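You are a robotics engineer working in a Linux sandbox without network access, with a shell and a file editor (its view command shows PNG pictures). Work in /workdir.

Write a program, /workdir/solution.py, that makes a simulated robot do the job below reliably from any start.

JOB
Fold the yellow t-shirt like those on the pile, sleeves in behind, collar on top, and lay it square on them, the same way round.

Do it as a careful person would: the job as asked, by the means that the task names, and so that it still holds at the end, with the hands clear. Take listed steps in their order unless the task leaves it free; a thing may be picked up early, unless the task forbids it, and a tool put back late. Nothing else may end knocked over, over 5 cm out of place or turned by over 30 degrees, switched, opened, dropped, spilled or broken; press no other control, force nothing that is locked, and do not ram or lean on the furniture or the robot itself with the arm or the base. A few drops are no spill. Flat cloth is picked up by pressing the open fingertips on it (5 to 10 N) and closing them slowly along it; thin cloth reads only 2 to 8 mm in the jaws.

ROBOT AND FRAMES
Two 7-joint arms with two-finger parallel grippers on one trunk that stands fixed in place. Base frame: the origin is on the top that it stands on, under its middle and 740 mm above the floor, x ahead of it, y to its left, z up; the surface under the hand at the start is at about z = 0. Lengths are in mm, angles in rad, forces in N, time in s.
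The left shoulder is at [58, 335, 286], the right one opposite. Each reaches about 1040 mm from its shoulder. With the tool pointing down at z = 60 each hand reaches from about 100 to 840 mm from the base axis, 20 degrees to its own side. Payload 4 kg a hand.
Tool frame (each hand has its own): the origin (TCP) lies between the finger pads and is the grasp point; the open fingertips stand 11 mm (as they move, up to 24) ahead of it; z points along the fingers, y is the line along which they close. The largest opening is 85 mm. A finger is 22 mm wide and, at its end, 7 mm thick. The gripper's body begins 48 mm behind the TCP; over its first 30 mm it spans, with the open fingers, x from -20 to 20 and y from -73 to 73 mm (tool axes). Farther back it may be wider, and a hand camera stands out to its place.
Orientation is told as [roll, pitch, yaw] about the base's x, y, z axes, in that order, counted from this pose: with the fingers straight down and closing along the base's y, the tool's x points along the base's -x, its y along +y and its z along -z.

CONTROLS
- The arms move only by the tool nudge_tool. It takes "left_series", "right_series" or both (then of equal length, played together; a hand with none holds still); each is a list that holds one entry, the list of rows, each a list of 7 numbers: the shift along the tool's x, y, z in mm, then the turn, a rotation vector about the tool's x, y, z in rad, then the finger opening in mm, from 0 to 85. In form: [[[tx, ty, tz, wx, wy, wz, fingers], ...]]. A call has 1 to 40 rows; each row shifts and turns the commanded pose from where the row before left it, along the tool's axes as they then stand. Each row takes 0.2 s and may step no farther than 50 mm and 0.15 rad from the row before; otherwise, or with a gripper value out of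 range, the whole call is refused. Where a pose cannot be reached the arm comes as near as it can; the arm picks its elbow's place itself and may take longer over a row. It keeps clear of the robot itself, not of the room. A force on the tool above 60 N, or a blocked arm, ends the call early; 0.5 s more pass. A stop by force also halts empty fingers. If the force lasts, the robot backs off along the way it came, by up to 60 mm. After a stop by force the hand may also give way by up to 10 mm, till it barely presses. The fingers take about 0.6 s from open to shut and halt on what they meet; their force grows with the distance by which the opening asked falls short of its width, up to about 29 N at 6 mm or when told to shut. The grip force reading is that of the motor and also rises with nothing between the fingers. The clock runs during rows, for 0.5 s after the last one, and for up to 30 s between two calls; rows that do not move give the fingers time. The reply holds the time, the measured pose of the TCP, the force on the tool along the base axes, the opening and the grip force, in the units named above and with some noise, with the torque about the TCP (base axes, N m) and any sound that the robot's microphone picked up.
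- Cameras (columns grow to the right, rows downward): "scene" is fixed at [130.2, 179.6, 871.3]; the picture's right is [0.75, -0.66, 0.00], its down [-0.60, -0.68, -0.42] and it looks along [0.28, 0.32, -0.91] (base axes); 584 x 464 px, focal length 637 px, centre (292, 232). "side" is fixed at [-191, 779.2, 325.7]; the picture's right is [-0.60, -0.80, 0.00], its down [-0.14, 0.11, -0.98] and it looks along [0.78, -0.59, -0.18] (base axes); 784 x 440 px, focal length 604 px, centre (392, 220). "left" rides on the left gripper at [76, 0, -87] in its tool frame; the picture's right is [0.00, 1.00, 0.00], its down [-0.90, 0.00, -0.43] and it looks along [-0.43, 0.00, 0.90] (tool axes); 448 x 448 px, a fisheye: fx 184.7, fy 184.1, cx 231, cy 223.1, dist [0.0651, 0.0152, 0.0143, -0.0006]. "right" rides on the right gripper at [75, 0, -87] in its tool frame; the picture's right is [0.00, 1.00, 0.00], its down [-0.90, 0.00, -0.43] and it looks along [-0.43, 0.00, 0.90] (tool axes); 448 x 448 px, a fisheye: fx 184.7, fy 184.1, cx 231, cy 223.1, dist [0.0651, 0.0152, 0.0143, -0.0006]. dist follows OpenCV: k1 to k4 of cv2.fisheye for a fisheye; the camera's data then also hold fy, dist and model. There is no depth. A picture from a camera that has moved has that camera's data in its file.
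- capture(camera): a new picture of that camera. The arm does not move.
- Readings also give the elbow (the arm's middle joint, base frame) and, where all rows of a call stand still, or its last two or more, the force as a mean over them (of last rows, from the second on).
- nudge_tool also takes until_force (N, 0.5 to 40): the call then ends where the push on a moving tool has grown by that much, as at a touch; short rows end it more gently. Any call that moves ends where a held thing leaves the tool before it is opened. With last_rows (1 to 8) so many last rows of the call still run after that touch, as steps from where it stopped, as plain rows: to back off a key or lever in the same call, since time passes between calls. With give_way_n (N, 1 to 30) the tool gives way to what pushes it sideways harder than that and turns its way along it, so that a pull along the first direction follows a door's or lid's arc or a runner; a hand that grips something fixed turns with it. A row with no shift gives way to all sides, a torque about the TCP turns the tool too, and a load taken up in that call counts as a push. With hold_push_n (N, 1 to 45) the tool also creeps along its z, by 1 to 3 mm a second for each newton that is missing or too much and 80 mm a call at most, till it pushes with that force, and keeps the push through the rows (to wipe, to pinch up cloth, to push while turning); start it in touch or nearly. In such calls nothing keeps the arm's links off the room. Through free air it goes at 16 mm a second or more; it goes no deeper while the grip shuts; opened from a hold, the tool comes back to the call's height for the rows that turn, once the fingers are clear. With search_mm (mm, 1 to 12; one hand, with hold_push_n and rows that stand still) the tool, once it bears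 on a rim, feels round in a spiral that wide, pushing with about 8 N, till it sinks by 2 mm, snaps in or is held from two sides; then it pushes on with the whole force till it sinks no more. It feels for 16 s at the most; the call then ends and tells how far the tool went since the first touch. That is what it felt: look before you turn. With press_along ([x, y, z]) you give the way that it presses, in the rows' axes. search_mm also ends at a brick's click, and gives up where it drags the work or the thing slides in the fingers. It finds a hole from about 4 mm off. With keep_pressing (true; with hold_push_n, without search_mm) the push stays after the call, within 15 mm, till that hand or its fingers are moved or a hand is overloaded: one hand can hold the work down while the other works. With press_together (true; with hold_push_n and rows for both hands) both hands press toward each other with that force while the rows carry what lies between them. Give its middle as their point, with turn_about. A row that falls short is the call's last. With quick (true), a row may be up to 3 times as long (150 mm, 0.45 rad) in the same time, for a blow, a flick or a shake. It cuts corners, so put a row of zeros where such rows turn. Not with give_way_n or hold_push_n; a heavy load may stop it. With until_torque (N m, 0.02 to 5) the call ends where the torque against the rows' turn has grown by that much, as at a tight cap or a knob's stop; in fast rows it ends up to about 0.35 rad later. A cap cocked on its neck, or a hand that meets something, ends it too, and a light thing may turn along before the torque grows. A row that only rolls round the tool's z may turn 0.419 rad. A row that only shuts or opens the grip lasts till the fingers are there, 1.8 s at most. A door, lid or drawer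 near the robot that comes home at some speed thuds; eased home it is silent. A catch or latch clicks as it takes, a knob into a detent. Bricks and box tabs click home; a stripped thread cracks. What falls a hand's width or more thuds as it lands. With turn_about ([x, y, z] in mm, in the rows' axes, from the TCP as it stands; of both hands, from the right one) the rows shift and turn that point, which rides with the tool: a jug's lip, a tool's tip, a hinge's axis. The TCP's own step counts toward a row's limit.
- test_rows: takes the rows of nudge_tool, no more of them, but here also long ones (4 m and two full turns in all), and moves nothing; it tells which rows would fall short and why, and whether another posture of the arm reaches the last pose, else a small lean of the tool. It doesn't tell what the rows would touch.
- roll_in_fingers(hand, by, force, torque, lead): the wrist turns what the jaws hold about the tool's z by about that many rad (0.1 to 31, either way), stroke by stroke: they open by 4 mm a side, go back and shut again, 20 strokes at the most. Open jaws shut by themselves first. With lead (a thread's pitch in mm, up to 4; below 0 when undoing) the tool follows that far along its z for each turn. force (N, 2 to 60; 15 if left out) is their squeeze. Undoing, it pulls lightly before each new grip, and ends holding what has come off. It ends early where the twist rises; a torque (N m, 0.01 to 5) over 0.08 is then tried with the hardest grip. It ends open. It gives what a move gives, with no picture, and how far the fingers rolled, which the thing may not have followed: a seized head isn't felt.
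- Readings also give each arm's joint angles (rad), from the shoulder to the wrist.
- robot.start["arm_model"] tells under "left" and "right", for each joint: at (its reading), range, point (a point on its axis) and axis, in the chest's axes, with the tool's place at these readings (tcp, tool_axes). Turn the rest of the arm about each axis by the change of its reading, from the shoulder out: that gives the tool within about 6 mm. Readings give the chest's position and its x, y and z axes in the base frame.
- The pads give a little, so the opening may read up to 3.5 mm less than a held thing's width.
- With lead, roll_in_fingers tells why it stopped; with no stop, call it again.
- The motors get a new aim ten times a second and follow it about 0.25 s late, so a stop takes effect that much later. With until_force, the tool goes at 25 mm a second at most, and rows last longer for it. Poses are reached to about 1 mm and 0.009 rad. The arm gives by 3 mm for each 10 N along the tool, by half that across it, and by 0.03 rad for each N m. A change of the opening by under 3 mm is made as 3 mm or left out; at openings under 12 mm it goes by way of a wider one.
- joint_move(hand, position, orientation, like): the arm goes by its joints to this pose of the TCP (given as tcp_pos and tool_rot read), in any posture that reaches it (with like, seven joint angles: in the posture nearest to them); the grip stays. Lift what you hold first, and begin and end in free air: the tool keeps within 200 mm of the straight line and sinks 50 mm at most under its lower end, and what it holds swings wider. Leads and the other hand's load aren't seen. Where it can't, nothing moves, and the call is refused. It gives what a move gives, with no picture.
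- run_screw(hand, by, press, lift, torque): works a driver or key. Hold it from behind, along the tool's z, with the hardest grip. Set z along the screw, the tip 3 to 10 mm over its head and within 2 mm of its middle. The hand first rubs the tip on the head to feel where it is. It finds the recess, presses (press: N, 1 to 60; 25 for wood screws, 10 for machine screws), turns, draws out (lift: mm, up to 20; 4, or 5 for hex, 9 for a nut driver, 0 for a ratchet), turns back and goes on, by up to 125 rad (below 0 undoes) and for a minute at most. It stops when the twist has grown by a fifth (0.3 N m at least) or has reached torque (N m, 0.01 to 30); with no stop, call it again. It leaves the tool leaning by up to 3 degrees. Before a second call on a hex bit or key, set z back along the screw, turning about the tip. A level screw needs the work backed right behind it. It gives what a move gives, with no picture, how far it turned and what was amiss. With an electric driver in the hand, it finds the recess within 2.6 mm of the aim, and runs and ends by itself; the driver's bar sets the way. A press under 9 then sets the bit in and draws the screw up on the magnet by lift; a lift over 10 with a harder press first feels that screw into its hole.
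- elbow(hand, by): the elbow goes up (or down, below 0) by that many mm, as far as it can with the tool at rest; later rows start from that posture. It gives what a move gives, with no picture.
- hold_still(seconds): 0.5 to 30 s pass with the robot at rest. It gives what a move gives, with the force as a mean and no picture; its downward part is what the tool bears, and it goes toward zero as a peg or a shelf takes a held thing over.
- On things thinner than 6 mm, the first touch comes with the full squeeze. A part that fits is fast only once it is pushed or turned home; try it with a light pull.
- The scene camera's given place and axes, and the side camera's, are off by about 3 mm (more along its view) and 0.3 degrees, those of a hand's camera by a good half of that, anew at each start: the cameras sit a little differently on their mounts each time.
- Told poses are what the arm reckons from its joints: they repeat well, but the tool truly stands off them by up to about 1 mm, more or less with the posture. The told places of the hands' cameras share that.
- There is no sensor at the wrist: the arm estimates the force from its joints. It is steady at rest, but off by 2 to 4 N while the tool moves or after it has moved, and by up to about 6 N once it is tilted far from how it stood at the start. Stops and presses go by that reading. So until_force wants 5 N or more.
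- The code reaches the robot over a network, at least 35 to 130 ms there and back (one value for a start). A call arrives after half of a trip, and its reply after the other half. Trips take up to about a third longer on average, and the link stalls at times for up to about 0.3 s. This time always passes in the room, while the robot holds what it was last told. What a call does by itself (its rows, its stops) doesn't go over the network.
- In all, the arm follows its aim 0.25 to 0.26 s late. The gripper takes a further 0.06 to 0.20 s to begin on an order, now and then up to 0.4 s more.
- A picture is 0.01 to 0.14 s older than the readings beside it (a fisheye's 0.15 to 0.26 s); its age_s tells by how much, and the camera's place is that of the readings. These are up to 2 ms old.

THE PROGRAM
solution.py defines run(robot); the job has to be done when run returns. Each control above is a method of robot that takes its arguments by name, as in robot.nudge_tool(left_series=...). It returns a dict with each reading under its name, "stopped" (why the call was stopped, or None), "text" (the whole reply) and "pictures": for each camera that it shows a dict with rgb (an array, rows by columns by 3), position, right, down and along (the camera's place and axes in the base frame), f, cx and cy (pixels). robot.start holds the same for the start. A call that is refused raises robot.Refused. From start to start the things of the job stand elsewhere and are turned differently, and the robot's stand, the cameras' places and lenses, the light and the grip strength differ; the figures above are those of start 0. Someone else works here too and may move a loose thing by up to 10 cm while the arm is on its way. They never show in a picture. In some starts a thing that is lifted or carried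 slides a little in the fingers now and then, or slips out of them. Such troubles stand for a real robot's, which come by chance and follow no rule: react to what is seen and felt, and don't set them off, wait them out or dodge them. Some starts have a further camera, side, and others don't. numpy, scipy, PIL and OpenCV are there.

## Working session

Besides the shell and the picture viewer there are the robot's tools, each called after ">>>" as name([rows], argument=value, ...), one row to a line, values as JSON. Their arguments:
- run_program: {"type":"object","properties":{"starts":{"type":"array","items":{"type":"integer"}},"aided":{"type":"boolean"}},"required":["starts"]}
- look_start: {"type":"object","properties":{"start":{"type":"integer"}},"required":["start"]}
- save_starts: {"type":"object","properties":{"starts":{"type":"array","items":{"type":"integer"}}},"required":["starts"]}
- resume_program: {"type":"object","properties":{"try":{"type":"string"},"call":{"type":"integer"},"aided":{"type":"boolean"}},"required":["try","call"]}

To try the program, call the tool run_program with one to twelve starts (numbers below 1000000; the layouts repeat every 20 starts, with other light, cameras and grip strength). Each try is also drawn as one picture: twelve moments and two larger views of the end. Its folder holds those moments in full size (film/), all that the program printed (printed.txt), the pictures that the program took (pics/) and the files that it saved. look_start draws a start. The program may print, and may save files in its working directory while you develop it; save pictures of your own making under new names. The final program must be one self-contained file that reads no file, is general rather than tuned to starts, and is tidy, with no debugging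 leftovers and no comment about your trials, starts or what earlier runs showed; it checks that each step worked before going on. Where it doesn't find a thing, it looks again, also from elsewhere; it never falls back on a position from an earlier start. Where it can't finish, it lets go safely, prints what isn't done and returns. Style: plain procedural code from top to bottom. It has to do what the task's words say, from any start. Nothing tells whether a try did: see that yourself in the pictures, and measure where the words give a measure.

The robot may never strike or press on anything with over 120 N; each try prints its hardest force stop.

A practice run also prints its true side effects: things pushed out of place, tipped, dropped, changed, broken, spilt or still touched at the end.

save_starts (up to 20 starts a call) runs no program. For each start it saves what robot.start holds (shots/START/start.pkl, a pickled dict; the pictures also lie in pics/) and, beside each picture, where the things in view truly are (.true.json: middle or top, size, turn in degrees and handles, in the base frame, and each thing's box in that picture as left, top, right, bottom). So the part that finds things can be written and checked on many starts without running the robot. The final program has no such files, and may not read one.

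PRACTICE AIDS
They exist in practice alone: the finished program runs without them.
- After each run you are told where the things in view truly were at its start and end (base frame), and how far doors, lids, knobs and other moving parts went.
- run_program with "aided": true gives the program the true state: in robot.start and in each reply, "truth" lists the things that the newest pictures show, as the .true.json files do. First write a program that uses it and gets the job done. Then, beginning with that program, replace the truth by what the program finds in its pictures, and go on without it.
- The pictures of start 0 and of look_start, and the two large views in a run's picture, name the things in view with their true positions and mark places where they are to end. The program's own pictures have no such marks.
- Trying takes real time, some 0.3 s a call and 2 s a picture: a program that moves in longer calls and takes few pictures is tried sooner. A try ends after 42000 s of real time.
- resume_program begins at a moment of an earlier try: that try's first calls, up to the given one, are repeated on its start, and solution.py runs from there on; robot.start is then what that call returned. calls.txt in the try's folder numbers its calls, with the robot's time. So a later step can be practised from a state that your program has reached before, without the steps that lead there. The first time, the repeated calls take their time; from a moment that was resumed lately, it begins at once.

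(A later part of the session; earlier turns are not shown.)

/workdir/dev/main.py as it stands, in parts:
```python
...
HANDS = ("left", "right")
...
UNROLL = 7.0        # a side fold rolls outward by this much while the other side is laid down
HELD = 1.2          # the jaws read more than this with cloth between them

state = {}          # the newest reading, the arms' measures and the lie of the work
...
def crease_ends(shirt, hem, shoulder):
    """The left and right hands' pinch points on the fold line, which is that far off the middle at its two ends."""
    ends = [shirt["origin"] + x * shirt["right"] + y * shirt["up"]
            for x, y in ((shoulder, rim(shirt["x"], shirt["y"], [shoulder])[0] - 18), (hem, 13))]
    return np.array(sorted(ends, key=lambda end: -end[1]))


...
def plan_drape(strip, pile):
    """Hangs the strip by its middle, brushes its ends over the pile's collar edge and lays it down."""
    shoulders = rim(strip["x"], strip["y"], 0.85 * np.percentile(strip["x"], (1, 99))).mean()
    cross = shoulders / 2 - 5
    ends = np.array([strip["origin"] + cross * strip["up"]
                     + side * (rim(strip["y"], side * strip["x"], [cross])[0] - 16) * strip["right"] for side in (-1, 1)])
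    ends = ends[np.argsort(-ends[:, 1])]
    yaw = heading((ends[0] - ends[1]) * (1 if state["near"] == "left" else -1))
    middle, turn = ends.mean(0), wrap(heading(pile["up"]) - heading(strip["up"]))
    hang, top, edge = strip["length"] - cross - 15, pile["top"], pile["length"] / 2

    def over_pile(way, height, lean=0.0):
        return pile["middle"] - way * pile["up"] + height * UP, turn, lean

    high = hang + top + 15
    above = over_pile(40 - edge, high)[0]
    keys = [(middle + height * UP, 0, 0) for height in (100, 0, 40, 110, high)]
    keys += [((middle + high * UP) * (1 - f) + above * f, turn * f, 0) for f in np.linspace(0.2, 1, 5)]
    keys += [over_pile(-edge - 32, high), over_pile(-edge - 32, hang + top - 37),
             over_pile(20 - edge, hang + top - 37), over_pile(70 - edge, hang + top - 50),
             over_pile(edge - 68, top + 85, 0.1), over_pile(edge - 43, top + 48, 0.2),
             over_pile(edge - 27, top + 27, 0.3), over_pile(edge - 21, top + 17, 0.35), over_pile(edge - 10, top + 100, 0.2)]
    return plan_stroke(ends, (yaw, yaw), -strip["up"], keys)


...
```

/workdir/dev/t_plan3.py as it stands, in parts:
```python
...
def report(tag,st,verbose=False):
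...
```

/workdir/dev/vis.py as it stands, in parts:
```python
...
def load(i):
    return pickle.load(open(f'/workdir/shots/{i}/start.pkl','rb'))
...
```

View /workdir/pics/f.png

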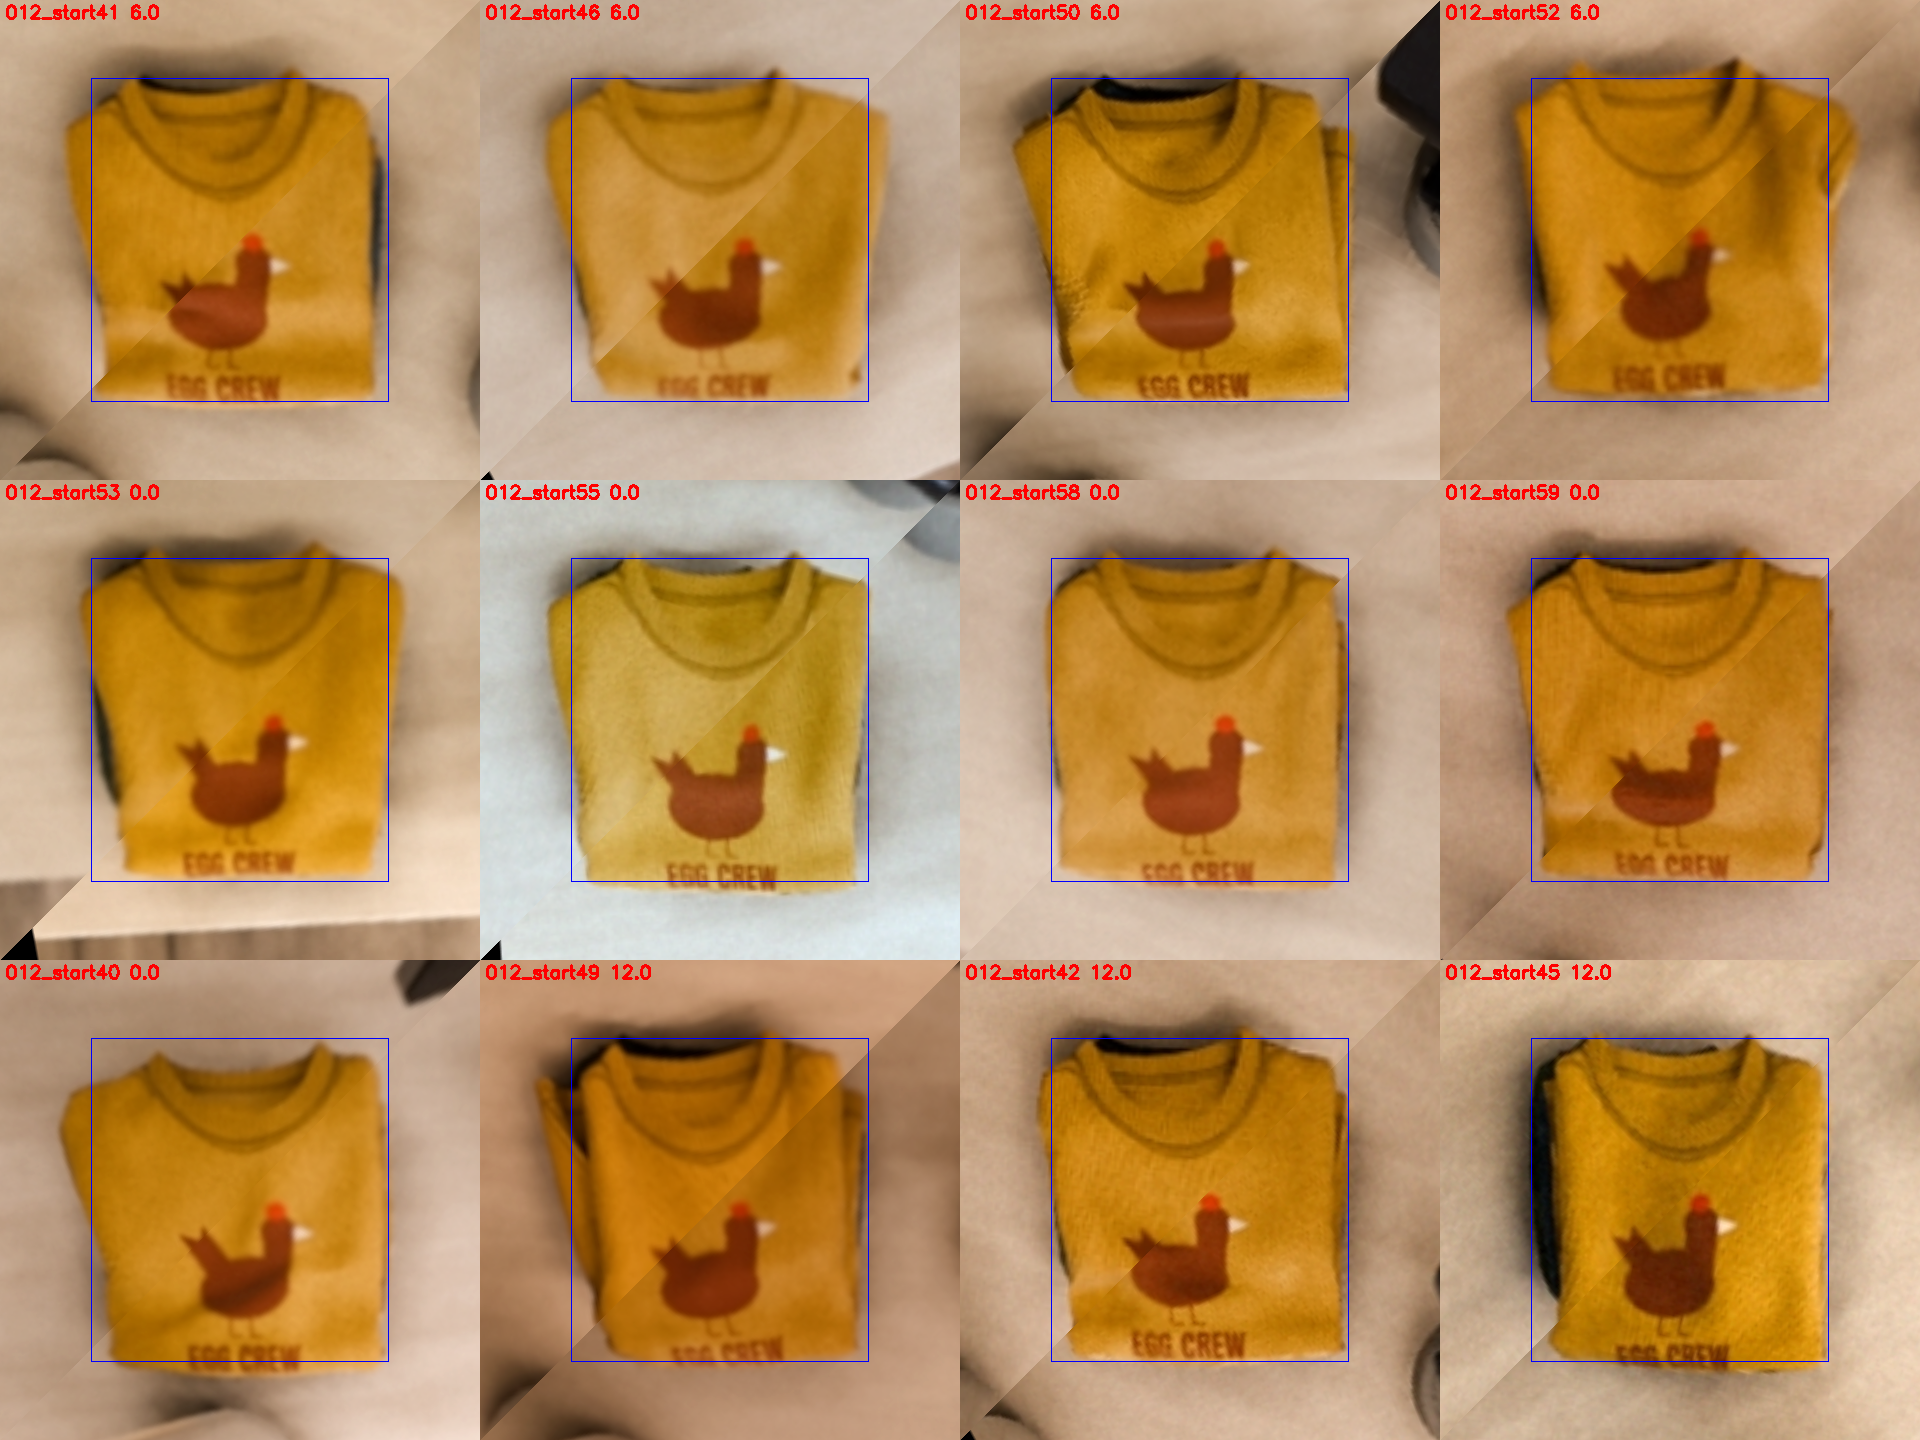

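```bash
cd /workdir && for n in 41 46 50 52 53 55 58 59 40 49 42 45; do echo $n $(grep -o 'real [0-9]*' runs/012_start$n/log.txt | tail -1) $(stat -c %y runs/012_start$n/film.png | cut -c1-19) $(grep '^# look_at_shirt' runs/012_start$n/log.txt | tail -2 | head -1| sed 's/.*len/len/') $(grep '^# take_hold' runs/012_start$n/log.txt | tail -1); done; nproc
```

```text
41 real 1898 1970-01-01 00:00:00 len 349 L [130. 132. 154.] R [68. 69. 66.] max 211 70 # take_hold (True, [8.4, 8.4])
46 real 1752 1970-01-01 00:00:00 len 355 L [133. 134. 155.] R [70. 71. 68.] max 215 72 # take_hold (True, [8.0, 6.0])
50 real 2159 1970-01-01 00:00:00 len 349 L [129. 131. 153.] R [69. 71. 66.] max 211 71 # take_hold (True, [4.8, 8.0])
52 real 1701 1970-01-01 00:00:00 len 347 L [130. 132. 155.] R [67. 73. 66.] max 212 74 # take_hold (True, [6.8, 6.8])
53 real 1833 1970-01-01 00:00:00 len 346 L [135. 136. 162.] R [62. 63. 64.] max 213 65 # take_hold (True, [7.5, 6.7])
55 real 1702 1970-01-01 00:00:00 len 344 L [129. 131. 158.] R [67. 68. 66.] max 210 69 # take_hold (True, [7.6, 7.6])
58 real 1742 1970-01-01 00:00:00 len 350 L [125. 130. 147.] R [64. 67. 65.] max 210 67 # take_hold (True, [8.0, 8.0])
59 real 1999 1970-01-01 00:00:00 len 347 L [127. 129. 149.] R [64. 67. 64.] max 211 67 # take_hold (True, [8.3, 7.5])
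40 real 2039 1970-01-01 00:00:00 len 348 L [130. 131. 154.] R [66. 67. 65.] max 211 69 # take_hold (True, [4.3, 7.0])
49 real 1874 1970-01-01 00:00:00 len 348 L [125. 129. 150.] R [60. 63. 60.] max 209 63 # take_hold (True, [5.6, 7.2])
42 real 1967 1970-01-01 00:00:00 len 349 L [132. 133. 153.] R [69. 70. 65.] max 213 72 # take_hold (True, [8.4, 7.6])
45 real 1874 1970-01-01 00:00:00 len 351 L [130. 131. 152.] R [68. 69. 66.] max 212 71 # take_hold (True, [8.4, 8.7])
2
```

```bash
cd /workdir && for d in runs/011_start* runs/012_start*; do f=$d/log.txt; [ -f $f ] || f=$d/printed.txt; echo ${d:5} $(grep '\] take_hold<lay_on_pile' $f | tail -1 | sed 's/.*real [0-9]* //; s/q137=[^ ]*//g') $(grep '^# follow' $f | tail -1 | sed 's/.*17,//') $(grep '^# misfit' $f | cut -c9-); done
```

```text
011_start20 | l [465, 307, 6] y0.48 l0.33 Fz8.8 w6.5 | r [371, 261, 4] y0.47 l0.13 Fz8.3 w6.8 [5.9, 6.5]) [12. -7. 6. 5.]
011_start22 | l [462, 312, 4] y0.49 l0.17 Fz6.7 w7.2 | r [365, 262, 6] y0.50 l0.23 Fz7.6 w7.7 [6.0, 7.2]) [15. 4. 5. -7.]
011_start23 | l [287, -366, 5] y-0.32 l0.14 Fz7.1 w7.6 | r [393, -399, 5] y-0.32 l0.27 Fz7.9 w6.8 [8.1, 4.3]) [12. -2. -3. 5.]
011_start24 | l [387, -215, 4] y-0.60 l0.17 Fz7.7 w7.6 | r [485, -278, 6] y-0.60 l0.19 Fz7.8 w7.2 [7.6, 7.6]) [12. 6. -5. 11.]
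011_start25 | l [485, 281, 5] y0.56 l0.20 Fz7.4 w6.0 | r [391, 224, 4] y0.57 l0.21 Fz7.3 w7.1 [5.5, 6.9]) [14. 10. 4. 3.]
011_start27 | l [481, 303, 6] y0.52 l0.25 Fz7.7 w7.3 | r [375, 245, 4] y0.51 l0.09 Fz7.9 w8.2 [7.3, 7.3]) [12. 9. 3. -1.]
011_start28 | l [488, 287, 4] y0.46 l0.18 Fz7.8 w7.2 | r [369, 232, 4] y0.45 l0.09 Fz7.3 w7.2 [7.2, 7.6]) [11. 8. 3. 3.]
011_start29 | l [482, 283, 5] y0.61 l0.27 Fz7.9 w6.4 | r [387, 219, 5] y0.61 l0.09 Fz7.6 w7.2 [4.9, 6.7]) [17. -5. 4. 2.]
011_start31 | l [365, -247, 4] y-0.45 l0.11 Fz7.8 w6.8 | r [478, -298, 4] y-0.44 l0.21 Fz7.7 w6.8 [6.4, 6.8]) [15. 5. -1. -0.]
011_start34 | l [381, -228, 5] y-0.51 l0.13 Fz7.7 w7.6 | r [475, -277, 6] y-0.51 l0.31 Fz8.1 w7.1 [7.6, 7.1]) [ 3. -5. 2. 1.]
011_start36 | l [457, 328, 4] y0.47 l0.18 Fz8.0 w7.6 | r [363, 282, 5] y0.47 l0.25 Fz8.1 w7.6 [6.8, 7.2]) [10. -4. 6. -3.]
011_start37 | l [472, 328, 4] y0.43 l0.09 Fz7.9 w7.5 | r [352, 276, 6] y0.43 l0.18 Fz7.4 w8.1 [7.2, 6.7]) [13. 4. 2. -1.]
012_start40 | l [477, 291, 7] y0.55 l0.34 Fz7.9 w4.3 | r [382, 234, 5] y0.55 l0.10 Fz7.9 w7.0 [4.3, 7.0]) [16. -5. 5. -1.]
012_start41 | l [471, 295, 5] y0.54 l0.17 Fz7.3 w8.4 | r [376, 241, 5] y0.53 l0.23 Fz7.9 w8.4 [8.0, 8.0]) [14. -7. 1. 3.]
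012_start42 | l [470, 297, 4] y0.43 l0.14 Fz7.3 w8.4 | r [366, 250, 5] y0.43 l0.23 Fz7.4 w7.6 [6.8, 7.6]) [ 9. -4. 1. 3.]
012_start45 | l [470, 300, 4] y0.44 l0.18 Fz8.3 w8.4 | r [366, 255, 5] y0.45 l0.20 Fz7.6 w8.7 [7.5, 8.4]) [-10. -4. 5. 4.]
012_start46 | l [373, -251, 6] y-0.49 l0.22 Fz7.7 w8.0 | r [470, -301, 5] y-0.49 l0.20 Fz7.9 w6.0 [7.2, 4.0]) [15. 10. -2. 4.]
012_start49 | l [468, 285, 6] y0.55 l0.34 Fz7.5 w5.6 | r [379, 233, 5] y0.55 l0.12 Fz7.5 w7.2 [3.2, 7.6]) [15. -4. 2. 2.]
012_start50 | l [468, 303, 6] y0.47 l0.33 Fz8.0 w4.8 | r [362, 251, 4] y0.46 l0.01 Fz7.4 w8.0 [4.8, 8.4]) [20. -0. -2. 1.]
012_start52 | l [478, 285, 5] y0.47 l0.19 Fz7.7 w6.8 | r [373, 234, 5] y0.47 l0.16 Fz7.6 w6.8 [6.8, 6.5]) [13. 12. -1. 8.]
012_start53 | l [378, -248, 5] y-0.49 l0.21 Fz8.3 w7.5 | r [471, -295, 6] y-0.49 l0.23 Fz7.0 w6.7 [7.2, 6.7]) [ 8. 7. -4. 4.]
012_start55 | l [388, -219, 6] y-0.59 l0.21 Fz7.7 w7.6 | r [482, -278, 6] y-0.58 l0.19 Fz7.7 w7.6 [7.6, 7.3]) [ 9. -2. 1. 3.]
012_start58 | l [387, -223, 5] y-0.56 l0.20 Fz7.2 w8.0 | r [483, -279, 6] y-0.56 l0.19 Fz7.5 w8.0 [8.0, 7.5]) [ 2. -4. 1. 8.]
012_start59 | l [465, 318, 5] y0.49 l0.26 Fz7.8 w8.3 | r [365, 268, 5] y0.47 l0.12 Fz7.5 w7.5 [7.3, 7.5]) [12. 3. -1. 2.]
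```

```bash
cd /workdir && cat dev/t_plan3.py; python3 - <<'EOF'
import pickle
s=pickle.load(open('/workdir/shots/0/start.pkl','rb'))
for h in ('left','right'): print(h,[[round(v,2) for v in r] for r in s['arm_model'][h]['range']])
EOF
grep -n "look_at_pile" runs/012_start55/log.txt; sed -n 60,96p runs/012_start55/calls.txt | cut -c1-110
```

```text
import sys, time; sys.path.insert(0,'/workdir/dev')
import numpy as np
from vis import load, truth
exec(open('/workdir/dev/main.py').read())
def pts(poly,c,up):
    g=np.zeros((600,600),np.uint8); cv2.fillPoly(g,[np.array(poly).astype(np.int32)+300],1); yy,xx=np.nonzero(g[::2,::2]); x=xx*2-300.; y=yy*2-300.
    return c+np.outer(x,np.cross(up,UP))+np.outer(y,up)
H=np.array([(133,-178),(133,25),(170,8),(213,80),(133,132),(47,174),(25,164),(0,162)])
def outline(l,r):
    a=H.copy(); a[:,0]=np.minimum(a[:,0],r); b=H[::-1].copy(); b[:,0]=-np.minimum(b[:,0],l)
    for p,e in((a,r),(b,l)):
        if e<133: p[(np.abs(p[:,0])==e)&(p[:,1]>0),1]=174-(e-47)*0.49
    return np.vstack([a,b])
def report(tag,st,verbose=False):
    T={h:[np.array(c) for c in zip(*st[h])] for h in HANDS}; B=[arm_balls(h,*T[h]) for h in HANDS]
    gap=lambda a,b:(np.linalg.norm(a[:,None,:,:3]-b[None,:,:,:3],axis=-1)-a[:,None,:,3]-b[None,:,:,3]).min()
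    s=f'  {tag}: hands {gap(B[0][0],B[1][0]):.0f} arms {gap(B[0][1],B[1][1]):.0f}'
    for h in (state['near'],state['far']):
        i=HANDS.index(h); bar=np.array([unit(a-b) for a,b in zip(T[state['near']][0],T[state['far']][0])]); side=np.sum(T[h][2]*bar,1)
        way=np.cross(bar,UP); way*=np.sign((T[h][0][-2]-T[h][0][-5])@way[-2]); fw=np.sum(T[h][2]*way,1)
        tw=[abs(twist_of(h,*p)) for p in st[h]]
        s+=f' | reach {reach_margin(h,T[h][0],T[h][2]).min():.0f} arm {gap(B[i][0],np.vstack([*B[1-i][1:],B[i][2]])):.0f} post {gap(np.vstack(B[i][:2]),POST_BALLS[:,None]):.0f} side {side[1]:.2f}>{side[-2]:.2f} fw {fw[-2]:.2f} tw {max(tw):.1f}'
    print(s)
for i in map(int,sys.argv[1:] or range(20)):
    s=load(i); read_arms(s); T=truth(i)
    sh=T['yellow t-shirt']; c=flat(sh['centre']); sign=np.sign(c[1])
    state["near"], state["far"] = HANDS if sign > 0 else HANDS[::-1]
    A,Bp=unit((1, sign, 0)), unit((1, -sign, 0)); state['along']=table_direction([s['pictures'][n] for n in ('scene',*HANDS)],c)
    up=unit(flat(sh['neck'])-c)
    p=T.get('folded blue t-shirt') or dict(centre=[101,147,30],yaw=127)
    pu=toward(np.radians(p['yaw']+90)); pile=dict(middle=flat(p['centre']),up=pu,right=np.cross(pu,UP),width=163,length=176,top=40)
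    P=pts(outline(300,300),c,up); shirt=measure_shirt(P,collar_direction(P))
    state["feet"] = [np.zeros(3), *(flat(state[hand]["shoulder"]) for hand in HANDS)]
    across = np.vstack([*state["feet"], shirt["points"]]) @ np.cross(UP, state["along"])
    state["table"] = (min(across.min(), across[:3].min() - LINK_RADIUS), max(across.max(), across[:3].max() + LINK_RADIUS))
    half=75.5; cr=half-UNROLL; log=''; goal=None
    for _ in range(3):
        side=min((-1,1), key=lambda side: side * shirt["right"] @ state["along"]); out=side*shirt['right']; ends=crease_ends(shirt,side*cr)
        goal=goal or choose_spot(ends,out,2*half-UNROLL,cr+133,pile); spot,turn=goal[0],wrap(goal[1]-heading(out)); shift=choose_shift(shirt,ends,out,spot,turn,pile)
        if shift is None: break
        log+=f' shift {shift@A:.0f},{shift@Bp:.0f}'; c=c+shift; shirt=measure_shirt(pts(outline(300,300),c,up),up)
    print(i,'A' if sign>0 else 'B',f'spot {spot@A:.0f},{spot@Bp:.0f} turn {np.degrees(turn):.0f}',log, f'b range {(shirt["points"]@Bp).min():.0f} {(shirt["points"]@Bp).max():.0f}',end='')
    if 0: report('t1',plan_tuck(ends,out,213-cr,spot,turn))
    up=turned(up,turn); c=spot+12*turned(out,turn)+turned(c-ends.mean(0),turn)
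    shirt=measure_shirt(pts(outline(*((cr,300) if side<0 else (300,cr))),c,up),up); out=-side*shirt['right']; ends=crease_ends(shirt,-side*half)
    print(f'  folded b range {(shirt["points"]@Bp).min():.0f} {(shirt["points"]@Bp).max():.0f}',end='')
    if 0: report('t2',plan_tuck(ends,out,213-half,ends.mean(0)+8*out,0.0))
    strip=measure_shirt(pts(outline(half,half),c+20*out,up),up)
    report('dr',plan_drape(strip,pile)); 
left [[-3.05, 3.05], [-2.2, 2.2], [-3.05, 3.05], [0.03, 2.53], [-3.05, 3.05], [-2.04, 2.04], [-3.05, 3.05]]
right [[-3.05, 3.05], [-2.2, 2.2], [-3.05, 3.05], [0.03, 2.53], [-3.05, 3.05], [-2.04, 2.04], [-3.05, 3.05]]
5:[5.6] look_over<pile_height<look_at_pile real 7 | l [296, -53, 218] y-1.02 l0.00 Fz-1.6 w85.1 q137=1.4,0.6,0.2 | r [421, -624, 286] y-3.14 l0.00 Fz0.1 w85.1 q137=-0.4,0.4,-2.3
7:[8.2] look_over<pile_height<look_at_pile real 10 | l [195, 57, 219] y-1.11 l0.00 Fz-2.4 w85.1 q137=1.7,0.6,0.1 | r [421, -624, 286] y-3.14 l0.00 Fz0.0 w85.1 q137=-0.4,0.4,-2.3
8:[9.0] move<look_over<look_at_pile real 11 | l [194, 56, 218] y-1.11 l0.00 Fz-1.8 w85.1 q137=1.7,0.6,0.1 | r [421, -624, 286] y-3.14 l0.00 Fz-0.1 w85.1 q137=-0.4,0.4,-2.3
9:[10.1] look_over<look_at_pile<do_job real 12 | l [194, 56, 218] y-1.11 l0.00 Fz-1.7 w85.1 q137=1.7,0.6,0.1 | r [421, -624, 286] y-3.14 l0.00 Fz0.0 w85.1 q137=-0.4,0.4,-2.3
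10:# look_at_pile middle [228.  -7.] dir -234.4 size 167 179 top 36
56:[92.5] move<look_over<look_at_pile real 904 | l [194, 62, 218] y-1.11 l0.00 Fz-1.5 w85.1 q137=0.9,-0.2,-0.0 | r [342, -611, 201] y-0.78 l0.01 Fz1.1 w85.1 q137=-0.6,0.3,0.1
57:[93.6] look_over<look_at_pile<do_job real 905 | l [194, 61, 218] y-1.11 l0.00 Fz-1.3 w85.1 q137=0.9,-0.2,-0.0 | r [342, -611, 201] y-0.78 l0.01 Fz1.0 w85.1 q137=-0.6,0.3,0.1
58:# look_at_pile middle [228.  -7.] dir -233.8 size 167 179 top 36
60 93.6 s capture
61 99.2 s nudge_tool
62 102.5 s nudge_tool
63 104.7 s nudge_tool
64 106.5 s nudge_tool
65 106.5 s capture
66 106.6 s capture
67 106.7 s capture
68 107.7 s nudge_tool
69 116.2 s nudge_tool
70 117.2 s nudge_tool
71 117.9 s nudge_tool
72 118.0 s capture
73 123.5 s nudge_tool
74 123.6 s capture
75 127.8 s nudge_tool
76 127.8 s capture
77 127.9 s capture
78 128.0 s capture
79 128.1 s capture
80 130.6 s nudge_tool
81 131.9 s nudge_tool
82 136.0 s nudge_tool
83 137.5 s nudge_tool
84 138.6 s hold_still
85 138.7 s capture
86 138.7 s capture
87 140.6 s nudge_tool
88 141.7 s hold_still
89 141.7 s capture
90 144.3 s nudge_tool
91 145.3 s hold_still
92 145.4 s capture
93 146.9 s nudge_tool
94 148.0 s hold_still
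95 148.1 s capture
96 148.1 s capture
```

```bash
cd /workdir && python3 - <<'EOF'
s=open('dev/main.py').read()
s=s.replace("[cross])[0] - 16) * strip","[cross])[0] - INSET) * strip")
s=s.replace("HELD = 1.2 ","INSET = 16.0        # the strip is pinched this far from its edges\nHELD = 1.2 ")
open('dev/main.py','w').write(s)
t=open('dev/t_plan3.py').read()
t=t.replace("crease_ends(shirt,side*cr)","crease_ends(shirt,side*cr,side*cr)").replace("crease_ends(shirt,-side*half)","crease_ends(shirt,-side*half,-side*half)").replace("half=75.5","half=72.5")
t=t.replace("dict(centre=[101,147,30],yaw=127)","dict(centre=[111,145,30],yaw=143)")
t=t.replace("print(i,'A' if","if 0: print(i,'A' if").replace("    print(f'  folded b","    if 0: print(f'  folded b")
t=t.replace("    report('dr',plan_drape(strip,pile)); ","""    inner=plan_stroke
    for INSET,flip in ((28,0),(28,1)):
        def plan_stroke(ends,yaws,way,keys):
            yaws=[y+np.pi*flip*(h==state['far']) for h,y in zip(HANDS,yaws)]
            return inner(ends,yaws,way,keys)
        st=plan_drape(strip,pile); report(f'{i} {flip}',st)
    plan_stroke=inner""")
open('dev/t_plan4.py','w').write(t)
EOF
python3 dev/t_plan4.py 2>&1 | cut -c1-200
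```

```text
  0 0: hands 8 arms 32 | reach 15 arm 19 post 246 side 0.40>0.50 fw -0.26 tw 1.1 | reach 48 arm 20 post 20 side -0.20>-0.15 fw -0.03 tw 0.9
  0 1: hands 9 arms 20 | reach 15 arm 19 post 233 side 0.16>0.23 fw -0.42 tw 1.3 | reach 39 arm 20 post 20 side -0.17>-0.08 fw 0.07 tw 2.5
  1 0: hands 8 arms 62 | reach 14 arm 45 post 172 side 0.29>0.22 fw -0.44 tw 1.7 | reach 84 arm 61 post 20 side -0.30>-0.26 fw -0.02 tw 0.6
  1 1: hands 8 arms 28 | reach 15 arm 47 post 156 side 0.04>-0.04 fw -0.34 tw 2.1 | reach 65 arm 28 post 18 side -0.39>-0.24 fw -0.01 tw 2.6
  2 0: hands 8 arms 49 | reach 14 arm 54 post 162 side 0.28>0.18 fw -0.43 tw 1.8 | reach 76 arm 48 post 20 side -0.31>-0.26 fw 0.01 tw 0.7
  2 1: hands 8 arms 21 | reach 15 arm 48 post 153 side 0.06>-0.03 fw -0.32 tw 2.2 | reach 53 arm 20 post 17 side -0.32>-0.20 fw 0.05 tw 2.7
  3 0: hands 7 arms 19 | reach 30 arm 85 post 224 side 0.32>0.30 fw 0.36 tw 1.6 | reach 31 arm 18 post 74 side -0.27>-0.27 fw 0.23 tw 1.0
  3 1: hands 20 arms 19 | reach 43 arm 89 post 216 side 0.14>0.14 fw 0.30 tw 1.9 | reach 20 arm 20 post 18 side -0.31>-0.36 fw 0.54 tw 2.7
  4 0: hands 8 arms 63 | reach 34 arm 54 post 206 side 0.30>0.28 fw 0.36 tw 1.4 | reach 15 arm 62 post 20 side -0.29>-0.26 fw 0.18 tw 1.0
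  4 1: hands 8 arms 21 | reach 33 arm 55 post 193 side 0.03>0.03 fw 0.29 tw 1.6 | reach 25 arm 20 post 20 side -0.29>-0.32 fw 0.05 tw 2.5
  5 0: hands 8 arms 21 | reach 15 arm 128 post 238 side 0.30>0.29 fw 0.35 tw 1.0 | reach 110 arm 20 post 27 side -0.30>-0.28 fw 0.21 tw 1.4
  5 1: hands 22 arms 21 | reach 15 arm 118 post 217 side 0.12>0.20 fw 0.18 tw 1.1 | reach 84 arm 20 post 24 side -0.34>-0.30 fw 0.20 tw 2.6
  6 0: hands 8 arms 58 | reach 47 arm 109 post 159 side 0.30>0.28 fw 0.36 tw 2.1 | reach 55 arm 57 post 70 side -0.30>-0.29 fw 0.23 tw 0.7
  6 1: hands 21 arms 42 | reach 95 arm 119 post 142 side 0.01>0.01 fw 0.29 tw 2.4 | reach 21 arm 42 post 19 side -0.45>-0.37 fw 0.31 tw 2.5
  7 0: hands 8 arms 43 | reach 15 arm 44 post 168 side 0.41>0.41 fw -0.28 tw 1.4 | reach 56 arm 42 post 20 side -0.20>-0.08 fw -0.01 tw 0.8
  7 1: hands 8 arms 21 | reach 15 arm 49 post 157 side 0.11>0.10 fw -0.29 tw 1.7 | reach 47 arm 20 post 20 side -0.23>-0.11 fw -0.04 tw 2.5
  8 0: hands 8 arms 33 | reach 15 arm 78 post 236 side 0.33>0.37 fw 0.20 tw 0.9 | reach 71 arm 19 post 20 side -0.26>-0.19 fw -0.19 tw 1.4
  8 1: hands 10 arms 21 | reach 15 arm 71 post 230 side 0.17>0.30 fw 0.04 tw 1.0 | reach 40 arm 19 post 41 side -0.18>-0.11 fw -0.17 tw 2.5
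  9 0: hands 8 arms 68 | reach 14 arm 23 post 191 side 0.40>0.43 fw -0.38 tw 1.3 | reach 83 arm 62 post 20 side -0.20>-0.07 fw 0.03 tw 0.7
  9 1: hands 8 arms 23 | reach 15 arm 29 post 162 side 0.01>-0.02 fw -0.37 tw 1.8 | reach 85 arm 23 post 20 side -0.37>-0.21 fw -0.10 tw 2.6
  10 0: hands 8 arms 35 | reach 15 arm 20 post 177 side 0.45>0.50 fw -0.34 tw 1.3 | reach 47 arm 35 post 19 side -0.15>-0.01 fw -0.04 tw 1.0
  10 1: hands 8 arms 21 | reach 15 arm 26 post 159 side 0.15>0.14 fw -0.39 tw 1.6 | reach 43 arm 20 post 20 side -0.16>-0.04 fw -0.09 tw 2.5
  11 0: hands 8 arms 58 | reach 107 arm 156 post 125 side 0.33>0.33 fw 0.34 tw 1.9 | reach 15 arm 57 post 44 side -0.27>-0.22 fw 0.55 tw 0.9
  11 1: hands 8 arms 21 | reach 146 arm 77 post 110 side 0.04>0.05 fw 0.25 tw 2.2 | reach 15 arm 20 post 42 side -0.25>-0.16 fw 0.47 tw 2.5
  12 0: hands 8 arms 21 | reach 15 arm 107 post 217 side 0.33>0.37 fw 0.24 tw 1.0 | reach 47 arm 20 post 20 side -0.27>-0.22 fw 0.15 tw 1.4
  12 1: hands 8 arms 21 | reach 15 arm 90 post 211 side 0.17>0.25 fw 0.08 tw 1.2 | reach 28 arm 20 post 29 side -0.14>-0.17 fw 0.19 tw 2.4
  13 0: hands 8 arms 58 | reach 104 arm 171 post 183 side 0.33>0.34 fw 0.43 tw 1.6 | reach 15 arm 57 post 62 side -0.27>-0.21 fw 0.25 tw 0.7
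  13 1: hands 15 arms 28 | reach 134 arm 102 post 165 side 0.00>0.00 fw 0.29 tw 2.0 | reach 15 arm 27 post 40 side -0.36>-0.31 fw 0.46 tw 2.5
  14 0: hands 8 arms 66 | reach 106 arm 134 post 66 side 0.33>0.30 fw 0.03 tw 1.9 | reach 14 arm 41 post 19 side -0.26>-0.04 fw -0.58 tw 1.5
  14 1: hands 8 arms 21 | reach 122 arm 72 post 53 side 0.10>0.08 fw 0.26 tw 2.1 | reach 14 arm 20 post 19 side -0.19>0.10 fw -0.49 tw 2.6
  15 0: hands 8 arms 59 | reach 54 arm 117 post 177 side 0.30>0.28 fw 0.36 tw 1.7 | reach 15 arm 58 post 20 side -0.30>-0.29 fw 0.23 tw 0.7
  15 1: hands 19 arms 35 | reach 84 arm 115 post 149 side -0.00>-0.00 fw 0.29 tw 2.1 | reach 15 arm 34 post 20 side -0.40>-0.42 fw 0.58 tw 2.4
  16 0: hands 8 arms 49 | reach 14 arm 48 post 159 side 0.28>0.19 fw -0.46 tw 1.8 | reach 77 arm 48 post 20 side -0.31>-0.22 fw -0.05 tw 0.7
  16 1: hands 8 arms 21 | reach 14 arm 46 post 150 side 0.10>0.01 fw -0.39 tw 2.1 | reach 50 arm 20 post 18 side -0.27>-0.18 fw -0.02 tw 2.6
  17 0: hands 8 arms 66 | reach 15 arm 63 post 121 side 0.23>0.04 fw -0.23 tw 2.4 | reach 65 arm 65 post 19 side -0.36>-0.28 fw 0.16 tw 0.7
  17 1: hands 39 arms 50 | reach 15 arm 71 post 118 side 0.03>0.01 fw -0.20 tw 2.4 | reach 15 arm 49 post 19 side -0.56>-0.63 fw -0.59 tw 2.6
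  18 0: hands 8 arms 73 | reach 111 arm 141 post 238 side 0.29>0.29 fw 0.33 tw 1.2 | reach 14 arm 72 post 40 side -0.30>-0.29 fw 0.22 tw 1.1
  18 1: hands 8 arms 32 | reach 80 arm 88 post 207 side -0.00>-0.00 fw 0.29 tw 1.3 | reach 18 arm 32 post 44 side -0.33>-0.31 fw 0.17 tw 2.6
  19 0: hands 8 arms 41 | reach 15 arm 32 post 231 side 0.35>0.36 fw -0.31 tw 1.3 | reach 63 arm 41 post 20 side -0.25>-0.19 fw 0.17 tw 0.7
  19 1: hands 18 arms 33 | reach 15 arm 36 post 211 side 0.01>-0.02 fw -0.32 tw 1.8 | reach 76 arm 32 post 18 side -0.40>-0.28 fw 0.12 tw 2.6
```

```bash
cd /workdir && grep -v '^T ' runs/012_start40/log.txt | sed -n '/look_at_pile middle/,$p' | tail -34 | head -26 | cut -c1-215; grep -h "let_go<lay" runs/012_start*/log.txt | cut -c1-60 | tr '\n' ' '; echo; grep -h "follow<lay" runs/012_start*/log.txt | awk 'NR%1==0' | grep -E ', (4|5|6)[0-9]\] y.*, (4|5|6)[0-9]\] y' | sed 's/.*real [0-9]* //; s/q137=[^ ]*//g'
```

```text
# look_at_pile middle [144. 193.] dir -139.3 size 166 178 top 38
[132.4] move<park<take_hold real 1052 | l [344, 612, 200] y0.78 l0.00 Fz1.1 w85.0 q137=-0.4,0.6,0.2 | r [344, -48, 200] y0.79 l0.00 Fz-0.8 w84.6 q137=1.1,0.4,0.2
[135.8] move<take_hold<lay_on_pile real 1055 | l [478, 292, 100] y0.55 l0.31 Fz-0.7 w44.5 q137=0.1,0.3,-0.3 | r [344, -48, 200] y0.79 l0.00 Fz-0.8 w84.6 q137=1.1,0.4,0.2
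[138.7] move<take_hold<lay_on_pile real 1057 | l [478, 292, 100] y0.55 l0.31 Fz-0.7 w44.5 q137=0.1,0.3,-0.3 | r [383, 229, 100] y0.55 l0.09 Fz-0.3 w44.5 q137=1.3,0.4,-0.3
[140.5] move<take_hold<lay_on_pile real 1059 | l [477, 291, 49] y0.55 l0.33 Fz2.1 w44.5 q137=0.1,0.3,-0.2 | r [380, 231, 50] y0.55 l0.09 Fz-0.8 w44.5 q137=1.3,0.4,-0.3
# has_moved False
[141.8] move<take_hold<lay_on_pile real 1070 | l [478, 291, 8] y0.55 l0.34 Fz-0.3 w44.5 q137=0.1,0.3,-0.2 | r [380, 231, 7] y0.55 l0.09 Fz-0.3 w44.5 q137=1.2,0.4,-0.3
[151.3] take_hold<lay_on_pile<do_job real 1438 | l [477, 291, 7] y0.55 l0.34 Fz7.9 w4.3 q137=0.1,0.3,-0.2 | r [382, 234, 5] y0.55 l0.10 Fz7.9 w7.0 q137=1.2,0.4,-0.3
# take_hold (True, [4.3, 7.0])
[153.1] move<follow<lay_on_pile real 1505 | l [477, 290, 35] y0.55 l0.32 Fz-2.2 w4.3 q137=0.1,0.3,-0.2 | r [379, 229, 33] y0.55 l0.08 Fz-1.8 w7.0 q137=1.2,0.4,-0.3
[153.9] move<follow<lay_on_pile real 1533 | l [478, 291, 41] y0.55 l0.31 Fz-1.2 w4.3 q137=0.1,0.3,-0.2 | r [381, 230, 40] y0.56 l0.09 Fz-2.0 w7.0 q137=1.2,0.4,-0.3
# follow (True, 2, [4.3, 7.0])
[159.4] move<follow<lay_on_pile real 1710 | l [268, 139, 220] y0.71 l0.31 Fz0.4 w4.3 q137=0.5,0.1,-1.0 | r [179, 64, 221] y0.71 l0.09 Fz-1.6 w7.0 q137=1.7,0.4,-0.5
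# follow (True, 10, [4.3, 7.0])
[163.6] move<follow<lay_on_pile real 1879 | l [144, 282, 56] y0.71 l0.54 Fz0.7 w4.3 q137=0.2,0.2,-0.3 | r [57, 205, 55] y0.71 l0.11 Fz1.2 w7.0 q137=1.8,0.3,-0.7
# follow (True, 17, [4.3, 7.0])
# has_moved False
[169.0] move<let_go<lay_on_pile real 2024 | l [146, 290, 97] y0.71 l0.54 Fz-0.7 w28.5 q137=1.0,1.7,0.6 | r [50, 210, 83] y0.71 l0.11 Fz-1.7 w28.1 q137=1.8,0.3,-0.7
    !! [169] right hand out of reach, approached as far as the arm can: row 6 (row 6: the arm would meet the other arm; short by 16.0 mm and 0.017 rad)
[170.0] move<let_go<lay_on_pile real 2025 | l [136, 290, 137] y0.71 l0.51 Fz-0.4 w28.5 q137=1.1,1.9,0.6 | r [49, 215, 138] y0.71 l0.13 Fz-0.9 w28.1 q137=1.8,0.4,-0.7
[172.0] move<misfit<do_job real 2027 | l [207, 359, 196] y0.71 l0.51 Fz-0.8 w28.5 q137=0.9,1.8,0.6 | r [50, 215, 137] y0.71 l0.13 Fz-1.0 w28.1 q137=1.8,0.4,-0.7
[173.3] move<park<misfit real 2028 | l [214, 370, 197] y0.71 l0.49 Fz-2.0 w85.0 q137=0.8,1.8,0.6 | r [49, 215, 137] y0.71 l0.13 Fz-1.0 w28.1 q137=1.8,0.4,-0.7
    !! [173] left hand out of reach, approached as far as the arm can: row 1 (row 1: the arm would meet the other arm; short by 22.0 mm and 0.035 rad)
[174.8] move<look_over<misfit real 2029 | l [214, 370, 197] y0.71 l0.49 Fz-2.1 w85.0 q137=0.8,1.8,0.6 | r [94, 163, 186] y1.09 l0.06 Fz-0.9 w85.0 q137=1.7,0.3,-0.3
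    !! [175] right hand out of reach, approached as far as the arm can: row 4 (row 4: the arm would meet the other arm; short by 6.0 mm and 0.017 rad)
[175.9] look_over<misfit<do_job real 2030 | l [214, 370, 197] y0.71 l0.49 Fz-2.1 w85.0 q137=0.8,1.8,0.6 | r [94, 163, 186] y1.09 l0.06 Fz-0.9 w85.0 q137=1.7,0.3,-0.3
[169.0] move<let_go<lay_on_pile real 2024 | l [146, 290, 97] [170.0] move<let_go<lay_on_pile real 2025 | l [136, 290, 137 [153.5] move<let_go<lay_on_pile real 1881 | l [107, 216, 138 [163.4] move<let_go<lay_on_pile real 1951 | l [106, 203, 135 [162.9] move<let_go<lay_on_pile real 1858 | l [248, 213, 139 [128.9] move<let_go<lay_on_pile real 1735 | l [295, 80, 134] [150.9] move<let_go<lay_on_pile real 1858 | l [112, 234, 133 [162.5] move<let_go<lay_on_pile real 2144 | l [103, 230, 135 [144.8] move<let_go<lay_on_pile real 1684 | l [218, 198, 137 [151.0] move<let_go<lay_on_pile real 1817 | l [270, 154, 133 [130.6] move<let_go<lay_on_pile real 1685 | l [258, 87, 136] [138.6] move<let_go<lay_on_pile real 1722 | l [229, 33, 137] [149.4] move<let_go<lay_on_pile real 1984 | l [158, 257, 136 
| l [478, 291, 41] y0.55 l0.31 Fz-1.2 w4.3  | r [381, 230, 40] y0.56 l0.09 Fz-2.0 w7.0 
| l [144, 282, 56] y0.71 l0.54 Fz0.7 w4.3  | r [57, 205, 55] y0.71 l0.11 Fz1.2 w7.0 
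| l [117, 212, 54] y1.12 l0.44 Fz3.1 w8.0  | r [68, 110, 54] y1.12 l0.16 Fz0.0 w8.0 
| l [115, 199, 55] y1.21 l0.40 Fz3.5 w6.8  | r [73, 88, 53] y1.21 l0.17 Fz0.1 w7.6 
| l [470, 301, 40] y0.45 l0.20 Fz-1.4 w8.1  | r [364, 250, 40] y0.44 l0.19 Fz-1.2 w8.4 
| l [251, 202, 56] y0.22 l0.36 Fz0.3 w7.5  | r [136, 177, 57] y0.22 l0.27 Fz-0.6 w8.4 
| l [285, 73, 53] y-1.17 l0.37 Fz0.1 w7.2  | r [329, -30, 52] y-1.18 l0.36 Fz0.9 w4.0 
| l [120, 226, 53] y0.89 l0.54 Fz2.4 w3.2  | r [53, 143, 51] y0.88 l0.04 Fz2.6 w7.6 
| l [469, 303, 40] y0.46 l0.32 Fz-0.4 w4.8  | r [362, 249, 40] y0.46 l0.02 Fz0.4 w8.0 
| l [109, 222, 54] y0.68 l0.51 Fz3.6 w4.8  | r [15, 147, 53] y0.68 l0.13 Fz3.2 w8.4 
| l [221, 187, 54] y0.24 l0.28 Fz0.2 w6.8  | r [103, 158, 54] y0.24 l0.28 Fz0.2 w6.5 
| l [374, -243, 40] y-0.49 l0.20 Fz-2.3 w7.2  | r [472, -296, 40] y-0.49 l0.23 Fz-3.0 w6.7 
| l [263, 145, 51] y-0.83 l0.40 Fz-0.3 w7.2  | r [337, 65, 51] y-0.82 l0.36 Fz1.6 w6.7 
| l [386, -215, 40] y-0.58 l0.20 Fz-1.0 w7.6  | r [482, -279, 40] y-0.58 l0.19 Fz0.2 w7.3 
| l [250, 79, 53] y-0.94 l0.36 Fz0.0 w7.6  | r [317, -14, 54] y-0.94 l0.35 Fz2.6 w7.3 
| l [225, 24, 53] y-0.41 l0.33 Fz0.2 w8.0  | r [330, -23, 53] y-0.40 l0.36 Fz3.3 w7.5 
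| l [467, 319, 40] y0.48 l0.27 Fz-2.0 w7.3  | r [362, 264, 40] y0.48 l0.12 Fz-0.6 w7.5 
| l [167, 250, 54] y1.07 l0.43 Fz2.7 w7.3  | r [110, 147, 54] y1.07 l0.22 Fz0.8 w7.5 
```

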